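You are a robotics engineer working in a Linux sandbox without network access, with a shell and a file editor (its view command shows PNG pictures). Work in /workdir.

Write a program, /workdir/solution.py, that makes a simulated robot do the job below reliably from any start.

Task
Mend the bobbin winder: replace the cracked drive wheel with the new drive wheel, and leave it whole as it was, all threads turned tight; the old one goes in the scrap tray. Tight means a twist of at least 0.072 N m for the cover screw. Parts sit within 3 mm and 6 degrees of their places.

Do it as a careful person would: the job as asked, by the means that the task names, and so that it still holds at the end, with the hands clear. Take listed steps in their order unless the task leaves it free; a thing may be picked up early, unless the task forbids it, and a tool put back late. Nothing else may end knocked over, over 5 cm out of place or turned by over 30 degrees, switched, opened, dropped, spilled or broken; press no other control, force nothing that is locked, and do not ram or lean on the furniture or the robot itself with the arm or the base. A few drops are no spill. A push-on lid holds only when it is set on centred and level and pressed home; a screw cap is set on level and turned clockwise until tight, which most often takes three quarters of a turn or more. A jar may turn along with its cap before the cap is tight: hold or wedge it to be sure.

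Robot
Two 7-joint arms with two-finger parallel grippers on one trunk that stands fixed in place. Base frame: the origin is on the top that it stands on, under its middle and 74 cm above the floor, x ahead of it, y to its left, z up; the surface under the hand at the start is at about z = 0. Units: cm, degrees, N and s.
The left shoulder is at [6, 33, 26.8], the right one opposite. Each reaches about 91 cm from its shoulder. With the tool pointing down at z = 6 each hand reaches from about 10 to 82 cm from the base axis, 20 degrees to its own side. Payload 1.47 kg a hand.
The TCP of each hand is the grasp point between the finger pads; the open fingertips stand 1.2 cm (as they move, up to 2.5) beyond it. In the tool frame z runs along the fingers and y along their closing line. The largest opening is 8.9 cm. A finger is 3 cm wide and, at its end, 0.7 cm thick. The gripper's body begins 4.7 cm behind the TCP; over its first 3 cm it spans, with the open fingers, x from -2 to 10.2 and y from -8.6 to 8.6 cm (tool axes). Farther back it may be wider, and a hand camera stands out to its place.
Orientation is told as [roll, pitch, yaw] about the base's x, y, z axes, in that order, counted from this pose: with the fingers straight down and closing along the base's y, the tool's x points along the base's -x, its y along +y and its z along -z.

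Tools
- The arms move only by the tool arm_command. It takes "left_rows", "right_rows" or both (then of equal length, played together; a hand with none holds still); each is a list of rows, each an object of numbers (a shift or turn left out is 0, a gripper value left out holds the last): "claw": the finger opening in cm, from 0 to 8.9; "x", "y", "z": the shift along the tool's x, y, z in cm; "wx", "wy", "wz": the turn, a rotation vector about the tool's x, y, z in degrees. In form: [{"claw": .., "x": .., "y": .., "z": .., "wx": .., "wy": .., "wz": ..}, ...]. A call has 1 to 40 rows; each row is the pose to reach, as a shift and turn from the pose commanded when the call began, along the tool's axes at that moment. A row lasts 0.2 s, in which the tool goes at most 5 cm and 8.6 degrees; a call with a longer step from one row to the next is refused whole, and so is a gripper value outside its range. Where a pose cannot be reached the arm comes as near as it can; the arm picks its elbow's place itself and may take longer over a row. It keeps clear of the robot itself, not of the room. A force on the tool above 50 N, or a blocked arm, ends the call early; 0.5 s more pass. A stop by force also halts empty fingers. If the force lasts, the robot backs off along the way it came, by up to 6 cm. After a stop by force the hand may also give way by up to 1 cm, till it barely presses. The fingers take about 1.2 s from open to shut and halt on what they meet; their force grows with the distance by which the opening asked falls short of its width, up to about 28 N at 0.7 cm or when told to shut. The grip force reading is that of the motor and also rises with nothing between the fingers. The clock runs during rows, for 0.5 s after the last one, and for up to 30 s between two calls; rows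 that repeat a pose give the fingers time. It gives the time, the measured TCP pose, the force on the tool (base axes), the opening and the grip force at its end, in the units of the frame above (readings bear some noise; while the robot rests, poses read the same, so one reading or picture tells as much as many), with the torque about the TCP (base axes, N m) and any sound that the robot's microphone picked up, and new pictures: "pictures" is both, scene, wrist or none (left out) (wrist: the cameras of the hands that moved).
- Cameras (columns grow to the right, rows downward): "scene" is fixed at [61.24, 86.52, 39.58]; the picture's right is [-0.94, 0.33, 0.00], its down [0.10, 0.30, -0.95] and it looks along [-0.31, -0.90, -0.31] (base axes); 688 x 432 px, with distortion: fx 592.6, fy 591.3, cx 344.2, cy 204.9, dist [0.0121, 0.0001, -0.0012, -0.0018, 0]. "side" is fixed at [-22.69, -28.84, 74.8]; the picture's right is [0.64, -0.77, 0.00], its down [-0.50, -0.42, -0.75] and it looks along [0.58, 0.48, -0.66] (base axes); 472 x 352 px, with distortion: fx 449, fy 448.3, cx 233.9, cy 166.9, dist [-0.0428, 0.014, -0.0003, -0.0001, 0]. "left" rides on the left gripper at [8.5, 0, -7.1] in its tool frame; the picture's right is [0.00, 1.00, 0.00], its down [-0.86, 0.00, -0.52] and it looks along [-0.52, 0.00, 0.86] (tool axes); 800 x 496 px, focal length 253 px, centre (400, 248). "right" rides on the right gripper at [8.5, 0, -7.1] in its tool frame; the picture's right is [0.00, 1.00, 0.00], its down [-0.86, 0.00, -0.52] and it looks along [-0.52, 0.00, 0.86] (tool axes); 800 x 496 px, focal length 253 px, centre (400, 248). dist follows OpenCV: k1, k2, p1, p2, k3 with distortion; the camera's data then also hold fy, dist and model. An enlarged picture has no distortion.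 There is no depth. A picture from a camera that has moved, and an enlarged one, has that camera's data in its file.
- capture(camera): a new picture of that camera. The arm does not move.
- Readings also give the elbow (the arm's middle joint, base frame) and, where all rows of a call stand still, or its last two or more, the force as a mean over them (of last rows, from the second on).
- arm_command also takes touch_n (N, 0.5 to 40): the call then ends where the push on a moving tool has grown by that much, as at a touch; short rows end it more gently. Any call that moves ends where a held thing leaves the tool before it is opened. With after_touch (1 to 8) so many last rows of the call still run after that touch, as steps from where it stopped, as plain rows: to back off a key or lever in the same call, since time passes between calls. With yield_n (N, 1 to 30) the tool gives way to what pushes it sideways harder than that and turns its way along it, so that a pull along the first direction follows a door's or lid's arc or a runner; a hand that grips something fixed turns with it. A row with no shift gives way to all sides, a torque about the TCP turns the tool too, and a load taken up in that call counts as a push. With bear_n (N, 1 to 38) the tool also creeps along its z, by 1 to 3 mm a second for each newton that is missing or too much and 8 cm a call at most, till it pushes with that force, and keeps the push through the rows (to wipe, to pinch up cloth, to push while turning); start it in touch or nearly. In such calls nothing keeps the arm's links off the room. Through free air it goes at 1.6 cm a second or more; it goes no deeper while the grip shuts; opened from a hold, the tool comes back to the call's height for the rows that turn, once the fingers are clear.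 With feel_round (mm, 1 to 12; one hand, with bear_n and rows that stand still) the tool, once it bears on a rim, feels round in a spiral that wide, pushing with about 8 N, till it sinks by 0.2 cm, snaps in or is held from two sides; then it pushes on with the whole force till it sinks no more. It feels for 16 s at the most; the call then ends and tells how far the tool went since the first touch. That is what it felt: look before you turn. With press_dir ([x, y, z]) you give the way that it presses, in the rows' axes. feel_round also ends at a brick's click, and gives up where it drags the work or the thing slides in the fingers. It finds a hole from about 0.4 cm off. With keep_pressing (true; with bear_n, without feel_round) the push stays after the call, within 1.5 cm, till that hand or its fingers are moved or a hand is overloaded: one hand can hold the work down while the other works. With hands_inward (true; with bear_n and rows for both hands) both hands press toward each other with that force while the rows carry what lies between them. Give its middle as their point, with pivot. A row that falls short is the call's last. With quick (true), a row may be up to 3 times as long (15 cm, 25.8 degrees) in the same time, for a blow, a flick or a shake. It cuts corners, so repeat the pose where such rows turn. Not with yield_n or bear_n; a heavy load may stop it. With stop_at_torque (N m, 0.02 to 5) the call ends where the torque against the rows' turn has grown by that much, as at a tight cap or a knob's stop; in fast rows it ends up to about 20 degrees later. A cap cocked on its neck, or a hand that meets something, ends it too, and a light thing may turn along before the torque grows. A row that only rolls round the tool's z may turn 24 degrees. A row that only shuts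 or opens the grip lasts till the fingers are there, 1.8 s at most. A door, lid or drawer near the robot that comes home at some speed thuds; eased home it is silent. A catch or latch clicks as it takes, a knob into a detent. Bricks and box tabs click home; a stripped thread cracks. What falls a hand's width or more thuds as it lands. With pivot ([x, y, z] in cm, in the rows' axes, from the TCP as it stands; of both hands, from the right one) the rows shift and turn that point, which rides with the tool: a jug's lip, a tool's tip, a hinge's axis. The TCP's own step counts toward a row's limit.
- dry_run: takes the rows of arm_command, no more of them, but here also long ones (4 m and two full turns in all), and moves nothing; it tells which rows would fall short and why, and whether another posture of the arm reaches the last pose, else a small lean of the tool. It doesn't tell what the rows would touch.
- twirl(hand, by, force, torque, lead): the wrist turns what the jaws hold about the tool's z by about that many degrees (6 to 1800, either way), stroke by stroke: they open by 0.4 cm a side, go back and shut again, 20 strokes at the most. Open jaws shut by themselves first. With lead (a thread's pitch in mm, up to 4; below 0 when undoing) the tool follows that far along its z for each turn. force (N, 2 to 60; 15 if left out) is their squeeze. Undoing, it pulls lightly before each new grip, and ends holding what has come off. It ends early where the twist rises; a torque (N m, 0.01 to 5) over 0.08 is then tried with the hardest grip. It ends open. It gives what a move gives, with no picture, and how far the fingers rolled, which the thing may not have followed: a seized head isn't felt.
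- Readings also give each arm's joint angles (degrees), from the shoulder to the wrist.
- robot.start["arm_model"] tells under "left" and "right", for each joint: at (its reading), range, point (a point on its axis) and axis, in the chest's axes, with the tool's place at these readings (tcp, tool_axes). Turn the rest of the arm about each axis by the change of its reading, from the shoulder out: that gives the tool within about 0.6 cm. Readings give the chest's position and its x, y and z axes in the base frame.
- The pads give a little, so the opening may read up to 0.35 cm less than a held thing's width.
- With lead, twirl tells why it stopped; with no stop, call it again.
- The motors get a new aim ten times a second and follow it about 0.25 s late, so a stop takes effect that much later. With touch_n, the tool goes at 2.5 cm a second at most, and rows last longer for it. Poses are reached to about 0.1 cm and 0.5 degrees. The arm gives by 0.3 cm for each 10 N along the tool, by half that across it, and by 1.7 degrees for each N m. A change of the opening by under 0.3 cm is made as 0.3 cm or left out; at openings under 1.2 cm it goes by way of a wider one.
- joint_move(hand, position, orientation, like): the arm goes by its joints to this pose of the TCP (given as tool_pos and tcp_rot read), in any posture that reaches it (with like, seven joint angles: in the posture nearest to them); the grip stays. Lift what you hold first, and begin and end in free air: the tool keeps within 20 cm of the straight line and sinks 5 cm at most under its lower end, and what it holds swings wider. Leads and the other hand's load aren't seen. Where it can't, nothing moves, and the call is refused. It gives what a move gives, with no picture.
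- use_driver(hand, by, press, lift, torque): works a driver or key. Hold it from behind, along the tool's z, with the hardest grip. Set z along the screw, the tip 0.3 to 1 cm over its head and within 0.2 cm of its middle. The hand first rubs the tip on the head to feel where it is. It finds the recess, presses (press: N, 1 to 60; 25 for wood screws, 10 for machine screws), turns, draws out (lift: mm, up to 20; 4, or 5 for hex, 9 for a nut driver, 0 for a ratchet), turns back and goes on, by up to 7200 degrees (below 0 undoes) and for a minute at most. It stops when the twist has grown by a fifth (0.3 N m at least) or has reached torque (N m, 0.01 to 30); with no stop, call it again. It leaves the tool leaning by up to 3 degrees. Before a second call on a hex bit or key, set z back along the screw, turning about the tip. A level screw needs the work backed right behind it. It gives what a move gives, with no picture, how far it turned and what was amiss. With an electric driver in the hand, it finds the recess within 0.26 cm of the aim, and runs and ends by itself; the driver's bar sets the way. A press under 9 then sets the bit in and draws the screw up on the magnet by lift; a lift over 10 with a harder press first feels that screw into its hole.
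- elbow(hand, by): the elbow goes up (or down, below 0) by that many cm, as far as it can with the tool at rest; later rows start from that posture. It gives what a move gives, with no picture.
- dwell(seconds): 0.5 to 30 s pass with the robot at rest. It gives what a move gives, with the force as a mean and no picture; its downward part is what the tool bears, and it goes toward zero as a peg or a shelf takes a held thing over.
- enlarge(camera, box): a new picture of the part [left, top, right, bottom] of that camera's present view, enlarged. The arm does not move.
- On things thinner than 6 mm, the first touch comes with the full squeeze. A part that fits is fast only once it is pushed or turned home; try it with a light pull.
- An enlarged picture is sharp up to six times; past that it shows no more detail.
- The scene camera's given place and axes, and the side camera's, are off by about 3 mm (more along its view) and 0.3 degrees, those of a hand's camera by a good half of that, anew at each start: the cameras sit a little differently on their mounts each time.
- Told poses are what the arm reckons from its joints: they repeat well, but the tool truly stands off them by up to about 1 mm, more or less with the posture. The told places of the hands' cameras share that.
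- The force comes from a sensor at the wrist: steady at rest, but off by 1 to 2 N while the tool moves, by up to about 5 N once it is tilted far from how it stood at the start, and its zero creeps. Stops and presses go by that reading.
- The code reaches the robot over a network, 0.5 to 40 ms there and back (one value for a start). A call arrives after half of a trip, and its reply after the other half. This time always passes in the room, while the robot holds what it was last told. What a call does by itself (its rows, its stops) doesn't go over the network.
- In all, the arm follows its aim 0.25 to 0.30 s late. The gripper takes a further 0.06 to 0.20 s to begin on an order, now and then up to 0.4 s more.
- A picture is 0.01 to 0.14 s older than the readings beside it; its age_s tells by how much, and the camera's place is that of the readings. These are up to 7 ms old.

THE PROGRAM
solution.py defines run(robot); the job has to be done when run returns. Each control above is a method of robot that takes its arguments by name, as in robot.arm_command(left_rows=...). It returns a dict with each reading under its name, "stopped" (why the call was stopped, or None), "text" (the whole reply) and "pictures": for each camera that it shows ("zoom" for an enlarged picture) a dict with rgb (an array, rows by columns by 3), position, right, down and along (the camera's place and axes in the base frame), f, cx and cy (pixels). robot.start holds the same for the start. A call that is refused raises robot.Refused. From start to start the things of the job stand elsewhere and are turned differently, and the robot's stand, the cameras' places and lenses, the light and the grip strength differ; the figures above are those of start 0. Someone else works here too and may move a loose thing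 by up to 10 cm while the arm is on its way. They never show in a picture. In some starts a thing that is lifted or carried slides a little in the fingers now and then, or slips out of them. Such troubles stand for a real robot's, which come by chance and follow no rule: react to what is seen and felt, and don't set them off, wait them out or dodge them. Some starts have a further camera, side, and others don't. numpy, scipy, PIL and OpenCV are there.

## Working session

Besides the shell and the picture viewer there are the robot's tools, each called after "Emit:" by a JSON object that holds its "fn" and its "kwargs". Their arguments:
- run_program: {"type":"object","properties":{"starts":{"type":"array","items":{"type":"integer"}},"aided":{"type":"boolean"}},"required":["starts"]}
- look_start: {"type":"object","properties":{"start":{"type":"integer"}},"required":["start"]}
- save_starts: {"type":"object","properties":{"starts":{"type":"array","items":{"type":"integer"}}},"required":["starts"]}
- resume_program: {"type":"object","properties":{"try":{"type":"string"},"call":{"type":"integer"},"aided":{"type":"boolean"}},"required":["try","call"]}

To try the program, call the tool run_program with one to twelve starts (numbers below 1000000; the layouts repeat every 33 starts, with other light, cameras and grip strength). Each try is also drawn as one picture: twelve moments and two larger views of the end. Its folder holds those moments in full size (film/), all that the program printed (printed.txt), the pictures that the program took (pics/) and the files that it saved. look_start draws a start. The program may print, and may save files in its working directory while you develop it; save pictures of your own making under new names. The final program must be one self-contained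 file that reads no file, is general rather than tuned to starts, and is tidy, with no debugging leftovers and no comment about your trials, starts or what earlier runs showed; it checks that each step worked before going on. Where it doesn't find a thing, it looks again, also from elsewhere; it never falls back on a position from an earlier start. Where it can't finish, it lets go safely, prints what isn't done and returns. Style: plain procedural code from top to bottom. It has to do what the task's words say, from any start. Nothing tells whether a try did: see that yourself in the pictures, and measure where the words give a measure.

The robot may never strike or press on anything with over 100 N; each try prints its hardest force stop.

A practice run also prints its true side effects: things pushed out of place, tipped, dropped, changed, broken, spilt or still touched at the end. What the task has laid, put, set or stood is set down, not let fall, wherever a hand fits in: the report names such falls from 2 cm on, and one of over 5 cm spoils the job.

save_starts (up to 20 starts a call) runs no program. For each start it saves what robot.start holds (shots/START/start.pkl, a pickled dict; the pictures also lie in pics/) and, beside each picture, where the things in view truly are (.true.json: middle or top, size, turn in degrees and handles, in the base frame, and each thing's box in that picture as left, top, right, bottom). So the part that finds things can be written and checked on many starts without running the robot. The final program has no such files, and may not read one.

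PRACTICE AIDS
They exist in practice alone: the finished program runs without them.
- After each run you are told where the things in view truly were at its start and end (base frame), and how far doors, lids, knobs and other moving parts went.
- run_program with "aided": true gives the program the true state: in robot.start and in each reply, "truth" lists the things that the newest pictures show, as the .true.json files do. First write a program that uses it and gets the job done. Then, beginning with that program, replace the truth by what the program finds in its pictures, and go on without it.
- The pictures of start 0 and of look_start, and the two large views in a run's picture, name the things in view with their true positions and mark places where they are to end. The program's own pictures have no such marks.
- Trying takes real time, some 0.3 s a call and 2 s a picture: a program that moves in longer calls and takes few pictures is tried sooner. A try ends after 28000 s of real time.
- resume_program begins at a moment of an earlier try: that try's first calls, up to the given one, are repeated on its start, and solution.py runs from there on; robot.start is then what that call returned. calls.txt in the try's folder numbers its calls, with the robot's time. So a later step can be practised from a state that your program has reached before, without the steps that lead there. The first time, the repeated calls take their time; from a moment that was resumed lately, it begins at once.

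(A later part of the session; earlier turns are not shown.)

```bash
cd /workdir && ls && cat build.sh && wc -l src/*.py dev.py && cat src/p1.py
```

```text
__pycache__
build.sh
cal1.py
cal2.py
cal3.py
cal4.py
cal5.py
cal6.py
cal7.py
camchk.py
col.py
dev.py
ed.py
ex0.py
exp.py
exp1.py
lib0.py
mont.py
mot.py
off.py
pics
runs
shots
solution.py
src
start0
survey.py
survey.txt
survey2.py
tmp.py
tsurvey.py
v
vis.py
#!/bin/bash
# ./build.sh [dev [extra python]]
cd /workdir; cat src/p1.py src/p2.py src/p3.py src/p4.py > solution.py
if [ -n "$1" ]; then cat dev.py >> solution.py; echo "$2" >> solution.py; fi
python3 -m py_compile solution.py && wc -l solution.py
  257 src/p1.py
  217 src/p2.py
  222 src/p3.py
  544 src/p4.py
   72 dev.py
 1312 total
"""Mend the bobbin winder: take it apart, swap the drive wheel, and put it together again.

The right hand does the work and looks with its own camera before every grasp and every fit.
The left hand holds the winder down while the collar is pulled. Units: cm, degrees, N, N m.
A pose is a pair of a position and a rotation matrix in the base frame.
"""
import cv2
import numpy as np
from scipy.spatial.transform import Rotation

UP = np.array([0.0, 0.0, 1.0])
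ZERO = np.zeros(3)
LEVEL = np.eye(3)
DOWN = np.diag([-1.0, 1.0, -1.0])
BASE = {'left': np.array([6.0, 33.0, 0.0]), 'right': np.array([6.0, -33.0, 0.0])}
LENS_PLACE = np.array([8.5, 0.0, -7.1])
LENS_AXES = np.array([[0.0, -0.856, -0.517], [1.0, 0.0, 0.0], [0.0, -0.517, 0.856]])

SPINDLE_TIP = 11.0
SCREWS = {'first screw': 4.4, 'second screw': -4.4}
PITCH = 0.07
SEAT = {'old wheel': 5.82, 'new wheel': 5.82, 'cover': 5.5, 'collar': 8.54, 'bobbin': 9.39, 'driver': 0.5}
HEAD_TOP = 8.8
STAND_TOP = 3.98
TRAY_FLOOR = 0.4
TIGHT = 0.15                        # the twist to reach: twice what counts as tight
GOOD_MATCH, FAIR_MATCH = 0.65, 0.45   # shares of a thing's edges that a picture has to show
LOOKOUTS = [(0, 32), (50, 32), (-35, 32), (25, 48), (75, 36, -40), (10, 24)]
PROBES = [(0, 0), (0.12, 0), (-0.12, 0), (0, 0.12), (0, -0.12), (0.24, 0), (-0.24, 0)]

now = {}                # the newest readings, and the robot itself
aim = {}                # the pose last commanded to each hand
where = {}              # for each thing, what it rests on or is held by, and its pose on that
seen = {}               # for each thing, the share of its edges that its last picture showed
views = []              # the first wide pictures of the table
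mount = np.zeros(6)     # how the right camera sits off its told place: shift, then turn
mount_slack = np.full(6, 0.2)


class Mishap(Exception):
    """A step did not work out."""


# ---------------------------------------------------------------- geometry

def unit(v):
    return v / np.linalg.norm(v, axis=-1, keepdims=True)


def turn(vector):
    return Rotation.from_rotvec(vector, degrees=True).as_matrix()


def rotvec(matrix):
    return Rotation.from_matrix(matrix).as_rotvec(degrees=True)


def spin(angle):
    return turn([0, 0, angle])


def wrap(angle):
    return (angle + 180) % 360 - 180


def heading(v):
    return np.degrees(np.arctan2(v[1], v[0]))


def span(a, b):
    """Distance between two points, seen from above."""
    return float(np.hypot(a[0] - b[0], a[1] - b[1]))


def at_height(p, z):
    return np.array([p[0], p[1], z], float)


def attitude(yaw, lean=0.0):
    """Tool axes with the fingers down, leaned about their closing line."""
    return spin(yaw) @ turn([0, lean, 0]) @ DOWN


def yaw_of(axes):
    return heading(axes[:, 1]) - 90


def fingertip(width):
    """How far the fingertips stand beyond the TCP at this opening."""
    return np.sqrt(5.5 ** 2 - (width / 2 - 0.9) ** 2) - 3.0


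def compose(a, b):
    return a[0] + a[1] @ b[0], a[1] @ b[1]


def inverse(a):
    return -a[0] @ a[1], a[1].T


def raised(pose, by):
    return pose[0] + by * UP, pose[1]


def tool_pose(hand='right'):
    axes = Rotation.from_euler('xyz', now[hand + '_tcp_rot'], degrees=True).as_matrix() @ DOWN
    return np.array(now[hand + '_tool_pos'], float), axes


def pose_of(name, changes=()):
    """A thing's pose in the base frame, with trial changes to it and to what it rests on."""
    if name in ('table', 'hand'):
        return tool_pose() if name == 'hand' else (ZERO, LEVEL)
    support, at, axes = where[name]
    if name in changes:
        at, axes = at + changes[name][:3], turn(changes[name][3:]) @ axes
    return compose(pose_of(support, changes), (at, axes))


def attach(name, support, pose=None):
    """Note that a thing now rests on this support, at this pose in the base frame."""
    where[name] = (support, *compose(inverse(pose_of(support)), pose or pose_of(name)))


def family(name):
    """A thing and all that rests on it."""
    return [name] + [member for other in where if where[other][0] == name for member in family(other)]


def in_hand():
    return next((name for name in where if where[name][0] == 'hand'), None)


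# ---------------------------------------------------------------- shapes of the things

def lathe(at, axes, profile, rings=(), sides=()):
    """A round solid; rings (r, z, points) and sides (r, z0, z1, points) are its visible edges."""
    return dict(at=at, axes=axes, profile=np.array(profile, float), rings=rings, sides=sides)


def block(at, axes, low, high, edges=False):
    return dict(at=at, axes=axes, low=np.array(low, float), high=np.array(high, float), edges=edges)


def bobbin(at, axes):
    profile = [(1.283, 0), (1.283, 0.14), (1.177, 0.141), (1.177, 1.069), (1.283, 1.07), (1.283, 1.16)]
    rings = [(1.283, 0.14, 40), (1.283, 1.07, 40), (1.283, 1.161, 50), (0.314, 1.161, 20)]
    return [lathe(at, axes, profile, rings)]


def collar(at, axes):
    profile = [(1.511, 0.02), (1.511, 0.826), (1.465, 0.889)]
    rings = [(1.511, 0.02, 50), (1.511, 0.826, 50), (1.465, 0.89, 30), (0.305, 0.89, 24)]
    return [lathe(at, axes, profile, rings, [(1.511, 0.2, 0.7, 3)])]


def wheel(at, axes):
    profile = [(2, 0), (2.2, 0.2), (2.2, 0.7), (2, 0.9), (0.9, 0.911), (0.9, 2), (0.8, 2.1)]
    rings = [(2.2, 0.2, 50), (2.2, 0.7, 30), (1.712, 0.912, 60), (0.8, 2.101, 20), (0.433, 2.101, 24)]
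    return [lathe(at, axes, profile, rings, [(0.9, 1.1, 1.9, 4)])]


def cover(at, axes):
    return [block(at, axes, [-5.41, -2.9, 0], [5.41, 2.9, 2.9], True),
            lathe(at, axes, [(0.48, 2.8), (0.48, 2.9)], [(0.48, 2.901, 16)])]


def screw(at, axes):
    """A screw's head, with its origin in the middle of the top face."""
    return [lathe(at, axes, [(0.44, -0.38), (0.44, -0.09), (0.345, 0)],
                  [(0.44, -0.38, 24), (0.44, -0.09, 30), (0.28, 0.001, 20)])]


def driver(at, axes):
    """The screwdriver, with its origin at the tip."""
    profile = [(0.06, 0), (0.24, 0.35), (0.24, 1.1), (0.3, 1.413), (0.3, 6.969), (0.59, 6.97),
               (1.257, 7.471), (1.257, 14.1), (1.1, 14.45)]
    rings = [(0.3, 1.413, 30), (1.257, 7.471, 50), (1.103, 14.451, 50)]
    return [lathe(at, axes, profile, rings, [(0.3, 1.6, 6, 20), (1.292, 7.9, 13.7, 14)])]


def stand(at, axes):
    """The screwdriver's stand, with its origin on the table under the screwdriver's hole."""
    holes = [lathe(at + x * axes[:, 0], axes, [(r, 3.9), (r, STAND_TOP)], [(r, STAND_TOP + 0.001, 24)])
             for x, r in ((0, 0.376), (-3.5, 0.312), (-6, 0.312))]
    return [block(at, axes, [-7.49, -2.48, 0], [2.5, 2.48, STAND_TOP], True), *holes]


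def winder(at, axes):
    """The bare winder, with its origin on the table under the spindle."""
    def place(x, y):
        return at + axes @ [x, y, 0]
    spindle = lathe(at, axes, [(0.35, 5.5), (0.35, 8.5), (0.25, 8.52), (0.25, 10.9), (0.15, 11)],
                    [(0.25, 10.9, 24), (0.15, 11.001, 16), (0.35, 8.5, 20)], [(0.25, 8.7, 10.7, 10)])
    posts = [lathe(place(x, 0), axes, [(0.55, 5.5), (0.55, 8.02), (0.45, 8.12)],
                   [(0.238, 8.121, 20), (0.55, 8.02, 20)], [(0.55, 6, 7.8, 4)]) for x in SCREWS.values()]
    pinion = lathe(place(2.755, 0), axes, [(0.48, 5.5), (0.48, 6.77)], [(0.48, 6.771, 14)])
    return [spindle, *posts, pinion, block(at, axes, [-7, -6, 0], [13, 6, 5.49])]


def fingers(at, axes):
    half, tip = now['right_width'] / 2, fingertip(now['right_width']) + 0.05
    return [block(at, axes, [-1.55, half - 0.05, -5], [1.55, half + 1.3, tip]),
            block(at, axes, [-1.55, -half - 1.3, -5], [1.55, 0.05 - half, tip])]


SHAPE = {'bobbin': bobbin, 'collar': collar, 'old wheel': wheel, 'new wheel': wheel, 'cover': cover,
         'first screw': screw, 'second screw': screw, 'driver': driver, 'stand': stand, 'winder': winder}

# How each thing looks from above: patches of (colour, height, middle, half size, from, to), where
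# from and to bound the distance from the rectangle of that half size.
ROUND = (0, 0)
SIGNS = {
    'winder': [('cream', 5.5, (3, 0), (10, 6), -1.6, -0.3), ('table', 5.5, (3, 0), (10, 6), 0.4, 2),
               ('red', 5.6, (10.2, 3), ROUND, -1, 1.4)],
    'tray': [('red', 1.6, ROUND, (5.5, 4.5), -2.5, 0), ('not red', 1.6, ROUND, (5.5, 4.5), 0.4, 1.5),
             ('table', 1.6, ROUND, (5.5, 4.5), 0.4, 2.5)],
    'stand': [('yellow', 15, ROUND, ROUND, -1, 1.1), ('yellow', 8.3, ROUND, ROUND, -1, 1.1),
              ('wood', STAND_TOP, (-2.5, 0), (5, 2.5), -3, 0),
              ('table', STAND_TOP, (-2.5, 0), (5, 2.5), 0.4, 2)],
    'leaflet': [('table', 0, (0, -1.5), (21, 1.4), -2, 0), ('not table', 0, (0, 1.5), (21, 1.4), -2, 0),
                ('not table', 0, (0, 9.6), (21, 9.6), -10, 0), ('table', 0, (0, 9.6), (21, 9.6), 0, 3)],
    'new wheel': [('dark', 0.7, ROUND, ROUND, 1.7, 2.2), ('not table', 0.9, ROUND, ROUND, -1, 2),
                  ('not dark', 1.3, ROUND, ROUND, -1, 1.4), ('table', 0.6, ROUND, ROUND, 2.6, 3.4)],
    'old wheel': [('wood', 0.8, ROUND, ROUND, 1.7, 2.2), ('not red', 1.3, ROUND, ROUND, -1, 1.4),
                  ('not wood', 0.6, ROUND, ROUND, 2.6, 3.4)],
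    'cover': [('grey', 2.9, ROUND, (5.4, 2.9), -2, 0), ('not grey', 2.9, ROUND, (5.4, 2.9), 0.2, 1),
              ('table', 2.9, ROUND, (5.4, 2.9), 1, 2.5)],
    'collar': [('blue', 0.8, ROUND, ROUND, 0.5, 1.5), ('not blue', 0.6, ROUND, ROUND, 1.8, 2.5)],
    'bobbin': [('not table', 1.1, ROUND, ROUND, 0.4, 1.25), ('not blue', 1.1, ROUND, ROUND, -1, 1.25),
               ('table', 0.7, ROUND, ROUND, 1.7, 2.5)],
}
HEADINGS = {'winder': range(0, 360, 4), 'tray': range(0, 180, 6), 'stand': range(0, 360, 8),
            'leaflet': range(0, 360, 3), 'cover': range(0, 180, 4)}


# The room that each thing takes: boxes of (middle, half size, height).
BULK = {
    'winder': [((3, 0), (10, 6), 5.5), (ROUND, (0.3, 0.3), SPINDLE_TIP), (ROUND, (5, 0.6), 8.2)],
    'pins': [((10.2, 3), (0.4, 0.4), 11), ((10.2, -3), (1, 1), 9.5)],
    'cover': [(ROUND, (5.4, 2.9), 3.4)],
    'collar': [(ROUND, (1.4, 1.4), 0.9)],
    'bobbin': [(ROUND, (1.2, 1.2), 1.2)],
    'old wheel': [(ROUND, (2, 2), 2.1)],
    'new wheel': [(ROUND, (2, 2), 2.1)],
    'driver': [(ROUND, (1.3, 1.3), 14.6)],
    'stand': [((-2.5, 0), (5, 2.5), STAND_TOP), ((-2.5, 0), (7.5, 1.5), 0.7)],
    'tray': [(ROUND, (5.5, 4.5), 2.2)],
    'leaflet': [((0, 9.65), (21, 9.65), 26.5)],
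    'wall': [((0, 50), (200, 50), 200)],
}

# How each thing is held: its width, the fingertips' height over its foot, and the opening beforehand.
GRIP = {'bobbin': (2.56, 0.22, 4.6), 'collar': (3.0, 0.16, 4.8), 'cover': (5.8, 1.0, 8.0),
        'old wheel': (1.8, 1.1, 3.4), 'new wheel': (1.8, 1.1, 3.4), 'driver': (2.6, 9.8, 5.0)}
```

```bash
cd /workdir && cat src/p2.py src/p3.py
```

```text
# ---------------------------------------------------------------- finding things by colour

def camera(picture, change=0):
    """The camera of a picture; the right one is corrected by what is known of its mount."""
    offset = (mount + change) * (picture['hand'] == 'right')
    u, _, vt = np.linalg.svd(np.column_stack([picture['right'], picture['down'], picture['along']]))
    axes = u @ vt
    return dict(eye=picture['position'] + axes @ offset[:3], axes=axes @ turn(offset[3:]), f=picture['f'],
                middle=np.array([picture['cx'], picture['cy']]) - 0.5, size=picture['rgb'].shape[1::-1])


def project(cam, points):
    d = (points - cam['eye']) @ cam['axes']
    return cam['middle'] + cam['f'] * d[..., :2] / np.maximum(d[..., 2:], 1e-3)


def sample(image, pixels, border=cv2.BORDER_REPLICATE):
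    flat = np.clip(pixels, -9, 9999).astype(np.float32).reshape(len(pixels), -1, 2)
    values = cv2.remap(image, flat, None, cv2.INTER_LINEAR, borderMode=border)
    return values.reshape(pixels.shape[:-1] + image.shape[2:])


def colours(picture):
    """How much each pixel is of each named colour, judged against the green of the table."""
    if 'colours' not in picture:
        r, g, b = np.log(cv2.GaussianBlur(picture['rgb'].astype(np.float32), (0, 0), 0.8) + 3).transpose(2, 0, 1)
        u, v = r - g, b - g
        counts, us, vs = np.histogram2d(u[g > 3.5], v[g > 3.5], 40, [[-0.44, -0.04]] * 2)
        counts = cv2.GaussianBlur(counts, (0, 0), 1.5)
        peaks = (counts == cv2.dilate(counts, np.ones((7, 7)))) * counts
        i, j = np.unravel_index((peaks * us[:-1, None] ** 4 * vs[:-1] ** 2).argmax(), counts.shape)
        u, v = u - np.float32(us[i] + 0.005), v - np.float32(vs[j] + 0.005)
        off = np.hypot(u, v)
        light = g - (np.median(g[off < 0.04]) if (off < 0.04).any() else np.median(g))

        def above(x, limit, soft):
            return np.clip((x - limit) / soft + 0.5, 0, 1)
        picture['colours'] = {
            'table': above(-off, -0.085, 0.06),
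            'dark': above(-light, 0.45, 0.4) * above(-u, -0.4, 0.1),
            'cream': above(-np.hypot(u - 0.2, v - 0.04), -0.1, 0.06) * above(light, -0.1, 0.3),
            'grey': above(-np.hypot(u - 0.12, v - 0.17), -0.11, 0.06),
            'red': above(u, 0.5, 0.2) * above(v, -0.16, 0.1),
            'wood': above(u, 0.34, 0.1) * above(-v, 0.05, 0.08) * above(v, -0.65, 0.2),
            'yellow': above(-v, 0.35, 0.2) * above(-u, -0.5, 0.1),
            'blue': above(v - u, 0.45, 0.2)}
    return picture['colours']


def grid(middle, reach, step):
    """Places on the table within a square around the middle."""
    line = np.arange(-round(reach / step), round(reach / step) + 1) * step
    x, y = np.meshgrid(middle[0] + line, middle[1] + line, indexing='ij')
    return np.dstack([x, y, 0 * x])


def plan(pictures, kind, places):
    """How much each place shows a colour in any of the pictures, or with 'not', in none."""
    found = np.max([sample(colours(picture)[kind.split()[-1]], project(camera(picture), places), cv2.BORDER_CONSTANT)
                    for picture in pictures], axis=0)
    return 1 - found if kind.startswith('not') else found


def box_distance(local, middle, half):
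    d = np.abs(local[..., :2] - middle) - half
    return np.linalg.norm(np.maximum(d, 0), axis=-1) + np.minimum(d.max(-1), 0)


def search(pictures, name, middle, reach, floor=0.0):
    """The best match of a thing's colour patches near the middle, as (score, pose)."""
    size = max(np.hypot(*np.abs(mid) + half) + far for _, _, mid, half, _, far in SIGNS[name])
    step = float(np.clip(size / 26, 0.2, 1.0))
    places, stamp = grid(middle, reach + size, step), grid(ROUND, size, step)
    maps = [plan(pictures, kind, places + (floor + z) * UP) for kind, z, *_ in SIGNS[name]]
    near = np.hypot(places[..., 0] - middle[0], places[..., 1] - middle[1]) < reach
    best = -1.0, None
    for yaw in HEADINGS.get(name, [0]):
        score = near.astype(np.float32)
        for found, (_, _, mid, half, inner, outer) in zip(maps, SIGNS[name]):
            d = box_distance(stamp @ spin(yaw), mid, half)
            patch = np.clip(np.minimum(d - inner, outer - d) / step + 0.5, 0, 1).astype(np.float32)
            score *= cv2.filter2D(found, -1, patch / patch.sum())
        k = np.unravel_index(score.argmax(), score.shape)
        if score[k] > best[0]:
            best = float(score[k]), (places[k] + floor * UP, spin(yaw))
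    return best


# ---------------------------------------------------------------- measuring things by their edges

def outline(solid, eye):
    """Points on a solid's edges, with the edges' directions."""
    points, along = [np.zeros((0, 3))], [np.zeros((0, 3))]
    for r, z, n in solid.get('rings', ()):
        a = np.linspace(0, 2 * np.pi, n, endpoint=False)
        points.append(np.c_[r * np.cos(a), r * np.sin(a), np.full(n, z)])
        along.append(np.c_[-np.sin(a), np.cos(a), np.zeros(n)])
    ex, ey, _ = (eye - solid['at']) @ solid['axes']
    for r, z0, z1, n in solid.get('sides', ()):
        for side in (-1, 1):
            a = np.arctan2(ey, ex) + side * np.arccos(r / max(r, np.hypot(ex, ey)))
            points.append(np.c_[np.full(n, r * np.cos(a)), np.full(n, r * np.sin(a)), np.linspace(z0, z1, n)])
            along.append(np.tile(UP, (n, 1)))
    if solid.get('edges'):
        (x0, y0, z0), (x1, y1, z1) = solid['low'], solid['high']
        corners = [(x0, y0), (x1, y0), (x1, y1), (x0, y1)]
        for i, corner in enumerate(corners):
            for a, b, n in (((*corners[i - 1], z1), (*corner, z1), 30 if i % 2 else 24),
                            ((*corners[i - 1], z0), (*corner, z0), 14), ((*corner, z0), (*corner, z1), 5)):
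                points.append(np.linspace(a, b, n + 2)[1:-1])
                along.append(np.tile(unit(np.subtract(b, a)), (n, 1)))
    return solid['at'] + np.vstack(points) @ solid['axes'].T, np.vstack(along) @ solid['axes'].T


def outlines(names, eye, changes=()):
    """The edge points of these things, with their directions and the name of the thing for each."""
    parts = [(*outline(solid, eye), name)
             for name in names if name in SHAPE for solid in SHAPE[name](*pose_of(name, changes))]
    points, along, owners = zip(*parts)
    return np.vstack(points), np.vstack(along), np.repeat(owners, [len(part) for part in points])


def inside(solid, points):
    q = (points - solid['at']) @ solid['axes']
    if 'profile' in solid:
        r, z = solid['profile'].T
        return np.hypot(q[..., 0], q[..., 1]) < np.interp(q[..., 2], z, r, 0, 0) - 0.004
    return np.all((q > solid['low'] + 0.004) & (q < solid['high'] - 0.004), axis=-1)


def visible(solids, points, cam):
    depths = np.r_[np.arange(0.03, 1, 0.04), np.arange(1, 4, 0.08), np.arange(4, 18, 0.25)]
    rays = points[:, None] + unit(cam['eye'] - points)[:, None] * depths[:, None]
    pixels = project(cam, points)
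    clear = np.all((pixels > 4) & (pixels < np.array(cam['size']) - 5), axis=1)
    for solid in solids:
        clear[clear] = ~inside(solid, rays[clear]).any(1)
    return clear


def nearest_edges(picture, pixels, tangents, reach):
    """For each pixel, how far across its edge the picture has one, and how clear that one is."""
    if 'tone' not in picture:
        tone = cv2.GaussianBlur(np.sqrt(picture['rgb'].astype(np.float32) / 255 + 0.01), (0, 0), 0.9)
        picture['tone'] = tone
        picture['grain'] = float(np.median(np.linalg.norm(tone[2::5, ::5] - tone[:-2:5, ::5], axis=-1)) / 2)
    normals = tangents @ [[0, 1], [-1, 0]]
    d = np.arange(-reach - 1, reach + 1.01, 0.5)
    line = pixels[:, None, None] + d[:, None, None] * normals[:, None, None]
    values = sample(picture['tone'], line + np.array([[-2], [0], [2]]) * tangents[:, None, None]).mean(2)
    d, slope = d[3:-3], np.linalg.norm(values[:, 4:] - values[:, :-4], axis=-1) / 2
    before, here, after = slope[:, :-2], slope[:, 1:-1], slope[:, 2:]
    peak = (here >= before) & (here > after)
    k = np.arange(len(pixels)), np.argmax(peak * np.sqrt(here) * np.exp(-0.8 * (d / reach) ** 2), axis=1)
    shift = 0.25 * (after[k] - before[k]) / (np.abs(2 * here[k] - before[k] - after[k]) + 1e-9)
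    clearness = peak[k] * np.clip((here[k] - picture['grain']) / 0.016, 0, 1) ** 2
    return d[k[1]] + np.clip(shift, -0.25, 0.25), clearness, normals


def motions(name, points, owners, cam, changes):
    """How the edge points move, as the camera sees them, with each of a thing's six freedoms."""
    if name == 'mount':
        origin, frame, share = cam['eye'], cam['axes'], -1
    else:
        origin, frame = pose_of(name, changes)[0], pose_of(where[name][0], changes)[1]
        share = np.isin(owners, family(name))[:, None]
    return ([share * axis + 0 * points for axis in frame.T]
            + [share * np.cross(np.radians(axis), points - origin) for axis in frame.T])


def fit(pictures, slacks, start=ZERO, reaches=(0.35, 0.2, 0.12, 0.07, 0.04)):
    """Adjust the poses of things until their edges lie on those of the pictures.

    slacks tells for each thing how far it may be off in shift and turn; start is a first shift for
    the first of them. Returns the changes, and for each thing the share of its edges that was found.
    """
    names = [name for name in slacks if name != 'mount']
    prior = (np.concatenate(list(slacks.values())) + 1e-4) ** -2
    x = np.r_[start, np.zeros(len(prior) - 3)]
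    changes = dict(zip(slacks, x.reshape(-1, 6)))
    for reach in reaches:
        solids = [solid for name in where if name in SHAPE for solid in SHAPE[name](*pose_of(name, changes))]
        rows = []
        for picture in pictures:
            cam = camera(picture, changes.get('mount', 0))
            points, along, owners = outlines(names, cam['eye'], changes)
            clear = visible(solids + picture['fingers'], points, cam)
            if clear.sum() < 10:
                return changes, dict.fromkeys(names + ['all'], 0.0)
            points, along, owners = points[clear], along[clear], owners[clear]
            pixels = project(cam, points)
            tangents = unit(project(cam, points + 0.01 * along) - pixels + 1e-9)
            window = max(3, round(reach * cam['f'] / np.linalg.norm(points.mean(0) - cam['eye'])))
            gap, weight, normals = nearest_edges(picture, pixels, tangents, window)
            moves = np.array([move for name in slacks for move in motions(name, points, owners, cam, changes)])
            slopes = ((project(cam, points + 1e-3 * moves) - pixels) * normals).sum(-1).T / 1e-3
            rows.append((slopes, gap, weight, owners))
        slopes, gaps, weights, owners = map(np.concatenate, zip(*rows))
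        step = 0 * x
        for scale in np.geomspace(window, max(0.8, window / 5), 6):
            w = weights / (1 + ((gaps - slopes @ step) / scale) ** 2) ** 2 / (4 * scale ** 2)
            step = np.linalg.solve(slopes.T @ (slopes * w[:, None]) + np.diag(prior), slopes.T @ (w * gaps) - prior * x)
        x += step
    found = (weights > 0.03) & (np.abs(gaps - slopes @ step) < 1.5)
    shares = {name: found[owners == name].sum() / max(12, np.sum(owners == name)) for name in names}
    return changes, dict(shares, all=found.sum() / max(40, len(found)))


def adopt(changes):
    for name, change in changes.items():
        if name == 'mount':
            mount[:] += change
        else:
            support, at, axes = where[name]
            where[name] = support, at + change[:3], turn(change[3:]) @ axes


# ---------------------------------------------------------------- room for the hands

def hand_points(opening):
    """Points all over the fingers, and points all over the rest of a hand, in the tool frame."""
    def fill(*boxes):
        lines = [[np.linspace(a, b, int((b - a) / 1.5) + 2) for a, b in box] for box in boxes]
        return np.vstack([np.stack(np.meshgrid(*axes), -1).reshape(-1, 3) for axes in lines])
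    y = opening / 2
    return (fill([(-1.5, 1.5), (-y - 0.9, y + 0.9), (-1, fingertip(opening))],
                 [(-2, 2), (-y - 3.5, y + 3.5), (-4.7, -2)]),
            fill([(-2.5, 2.5), (-7, 7), (-7.7, -4.7)], [(2, 10.2), (-3, 3), (-9, -4.7)],
                 [(-5.5, 5.5), (-5.5, 5.5), (-9.4, -8)], [(-5.5, 5.5), (-5.5, 5.5), (-25, -24)]))


def room(points, but=()):
    """How far each point is from the things on the table, the named ones left out."""
    least = np.full(points.shape[:-1], 99.0)
    for name in where:
        if name in BULK and name not in but and name != in_hand():
            at, axes = pose_of(name)
            local = (points - at) @ axes
            for middle, half, height in BULK[name]:
                over = local[..., 2] - height
                if name == 'leaflet':
                    over = np.maximum(over, 0.5 * local[..., 2] - 0.866 * local[..., 1])
                least = np.minimum(least, np.maximum(box_distance(local, middle, half), over))
    return least


def carried(points, poses):
    return np.array([at + points @ axes.T for at, axes in poses])


def has_room(pose, opening, working_on):
    """Whether a hand fits at this pose; its fingers may come close to what they work on."""
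    tips, body = (carried(points, [pose]) for points in hand_points(opening))
    near = [name for name in family(working_on) if name != 'pins']
    return room(tips, near).min() > 0.3 and min(room(body).min(), body[..., 2].min()) > 0.8


def free_spots(radius):
    """Empty places on the table for a thing of this radius, the handiest first."""
    spindle = pose_of('winder')[0]
    places = grid(spindle, 44, 1.0)
    green = plan(views, 'table', places)
    for name in where:
        if where[name][0] == 'table' and name in GRIP:
            green[np.linalg.norm(places - pose_of(name)[0], axis=-1) < 4] = 1
    margin = np.minimum(cv2.distanceTransform(np.uint8(green > 0.4), cv2.DIST_L2, 5), room(places)) - radius
    out = np.linalg.norm(places - BASE['right'], axis=-1)
    cost = (np.linalg.norm(places - spindle, axis=-1) + 3 * np.maximum(7 - margin, 0)
            + 3 * np.maximum(np.abs(out - 40) - 13, 0) + 3 * np.maximum(24 - np.linalg.norm(places, axis=-1), 0)
            + 3 * np.maximum(30 - np.linalg.norm(places - BASE['left'], axis=-1), 0))
    spots = []
    for k in np.argsort(cost, axis=None):
        spot = places.reshape(-1, 3)[k]
        if margin.flat[k] > 2.5 and all(span(spot, other) > 6 for other in spots):
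            spots.append(spot)
            if len(spots) == 4:
                break
    return spots


# ---------------------------------------------------------------- moving the hands

def call(control, **arguments):
    now.update(getattr(now['robot'], control)(**arguments))


def force(hand='right'):
    return np.array(now[hand + '_ft_force'], float)


def steps(start, poses, shift=4.8, swing=8.4):
    """The poses, with more between them so that no step is too long."""
    out = []
    for at, axes in poses:
        line, w = at - start[0], rotvec(start[1].T @ axes)
        n = int(np.ceil(max(1, np.linalg.norm(line) / shift, np.linalg.norm(w) / swing)))
        out += [(start[0] + line * k / n, start[1] @ turn(w * k / n)) for k in range(1, n + 1)]
        start = at, axes
    return out


def as_rows(hand, poses, claw=None):
    rows, w = [], ZERO
    for pose in poses:
        shift, axes = compose(inverse(aim[hand]), pose)
        short = rotvec(axes)
        w = min(short, short - 360 * unit(short + 1e-12), key=lambda v: np.linalg.norm(v - w))
        rows.append(dict(zip(('x', 'y', 'z', 'wx', 'wy', 'wz'), np.round(np.r_[shift, w], 4).tolist())))
        if claw is not None:
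            rows[-1]['claw'] = float(claw)
    return rows


def reachable(hand, poses):
    try:
        reply = now['robot'].dry_run(**{hand + '_rows': as_rows(hand, poses)})
    except now['robot'].Refused:
        return False
    return 'every row is in reach' in reply['text']


def play(hand, poses, claw=None, **options):
    """Move a hand through the poses. Returns why it was stopped, if it was."""
    for k in range(0, len(poses), 40):
        part = poses[k:k + 40]
        call('arm_command', **{hand + '_rows': as_rows(hand, part, claw)}, **options)
        follow_aim(hand, part, now['stopped'], 'bear_n' in options)
        name = in_hand()
        if name and hand == 'right' and (now['right_width'] < GRIP[name][0] - 0.7
                                         or 'left the tool' in (now['stopped'] or '')):
            attach(name, 'table', (at_height(tool_pose()[0], 0), LEVEL))
            raise Mishap(f'the {name} slipped out of the fingers')
        if now['stopped']:
            return now['stopped']
    return None


def follow_aim(hand, poses, stopped, pressed):
    """Keep track of the commanded pose, from which the next rows will count."""
    at, axes = tool_pose(hand)
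    if stopped:
        line = steps(aim[hand], poses, 0.05, 0.5)
        poses = [min(line, key=lambda p: np.linalg.norm(p[0] - at) + 4 * np.linalg.norm(p[1] - axes))]
    off, twist = at - poses[-1][0], rotvec(poses[-1][1].T @ axes)
    if pressed:
        share = 1.0
    elif np.linalg.norm(force(hand)) > 2.5 and not stopped:
        share = 0.0
    elif np.linalg.norm(off) > 0.25 or np.linalg.norm(twist) > 1.2:
        share = 1.0
    else:
        share = 0.0 if stopped else 0.25
    aim[hand] = poses[-1][0] + share * off, poses[-1][1] @ turn(share * twist)


def move(pose, hand='right', shift=4.8, **options):
    """Move a hand along a straight line."""
    return play(hand, steps(aim[hand], [pose], shift), **options)


def set_claw(opening, hand='right'):
    play(hand, [aim[hand]], opening)


def roll_at(hand, at, yaw):
    """The wrist's roll: 0 when the camera faces away from the arm's base."""
    return wrap(yaw - heading(at - BASE[hand]) - 180)


def present_roll(hand):
    joint = now[hand + '_joint angles'][6] * (1 if hand == 'left' else -1)
    return joint + wrap(roll_at(hand, aim[hand][0], yaw_of(aim[hand][1])) - joint)


def route(hand, goal, then=()):
    """A way to the goal, round the arm's base and just high enough to clear everything.

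    Gives None where the arm could not follow that way, and then these further poses.
    """
    def polar(at, axes):
        return np.r_[heading(at - BASE[hand]), span(at, BASE[hand]), roll_at(hand, at, yaw_of(axes)),
                     rotvec(spin(-yaw_of(axes)) @ axes @ DOWN)]
    first, last = polar(*aim[hand]), polar(*goal)
    first[2] = present_roll(hand)
    knots = [first, last]
    if abs(last[2] - first[2]) > 30 or span(aim[hand][0], goal[0]) > 12:
        knots[1:1] = [np.r_[knot[0], 24, knot[2:]] for knot in knots if knot[1] < 22]
    arc = [first]
    for a, b in zip(knots, knots[1:]):
        d = b - a
        n = max(1, np.hypot(np.radians(d[0]) * max(a[1], b[1]), d[1]) / 5.5,
                np.hypot(d[0] + d[2], np.linalg.norm(d[3:])) / 20)
        arc += list(np.linspace(a, b, int(np.ceil(n)) + 1)[1:])
    arc = [(BASE[hand] + spin(v[0])[:, 0] * v[1], spin(v[0] + v[2] + 180) @ turn(v[3:]) @ DOWN) for v in arc]
    points = np.vstack(hand_points(now[hand + '_width']))
    if hand == 'right' and in_hand():
        at, axes = tool_pose()
        points = np.vstack([points, (outlines([in_hand()], at)[0][::3] - at) @ axes, where[in_hand()][1]])
    ends = aim[hand][0][2], goal[0][2]
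    for lowest in np.arange(min(ends), max(*ends, 44) + 1):
        way = [raised(pose, z) for pose, z in zip(arc, np.linspace(*np.maximum(ends, lowest), len(arc)))]
        if room(carried(points, steps(way[0], way, 2.5, 20))).min() > (2.0 if len(way) > 2 else 0.8):
            rise, descent = [way[0]] * 2 * bool(lowest > ends[0]), [way[-1], goal] * bool(lowest > ends[1])
            way = rise + way[1:] + descent
            return way if reachable(hand, way + list(then)) else None
    return None


def travel(goals, hand='right', claw=None):
    """Take a hand through free air to the first of these poses that it can reach."""
    for goal in goals:
        way = route(hand, goal)
        if way:
            stopped = play(hand, steps(aim[hand], way, 6, 21), claw, quick=True)
            if stopped:
                raise Mishap(f'the {hand} hand was stopped on its way: {stopped}')
            if now[hand + '_elbow'][2] < 46 and goal[0][2] > 7:
                call('elbow', hand=hand, by=30)
            return goal
    raise Mishap(f'the {hand} hand cannot get there')


def stances(at, leans=(0,), yaws=range(0, 360, 20)):
    """Pairs of yaw and lean for the right hand at a place, the easiest first."""
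    def effort(stance):
        roll = roll_at('right', at, stance[0])
        return abs(roll) + 0.6 * abs(roll - present_roll('right')) + 25 * abs(stance[1])
    return sorted(((yaw, lean) for yaw in yaws for lean in leans if abs(roll_at('right', at, yaw)) < 165), key=effort)


def choose(options, goal, opening, working_on, rise):
    """The first option whose goal has room for the right hand and can be reached from above."""
    for option in options:
        pose = goal(*option)
        if has_room(pose, opening, working_on) and route('right', raised(pose, rise), [pose]):
            return option
    raise Mishap(f'the hand cannot get at the {working_on}')
```

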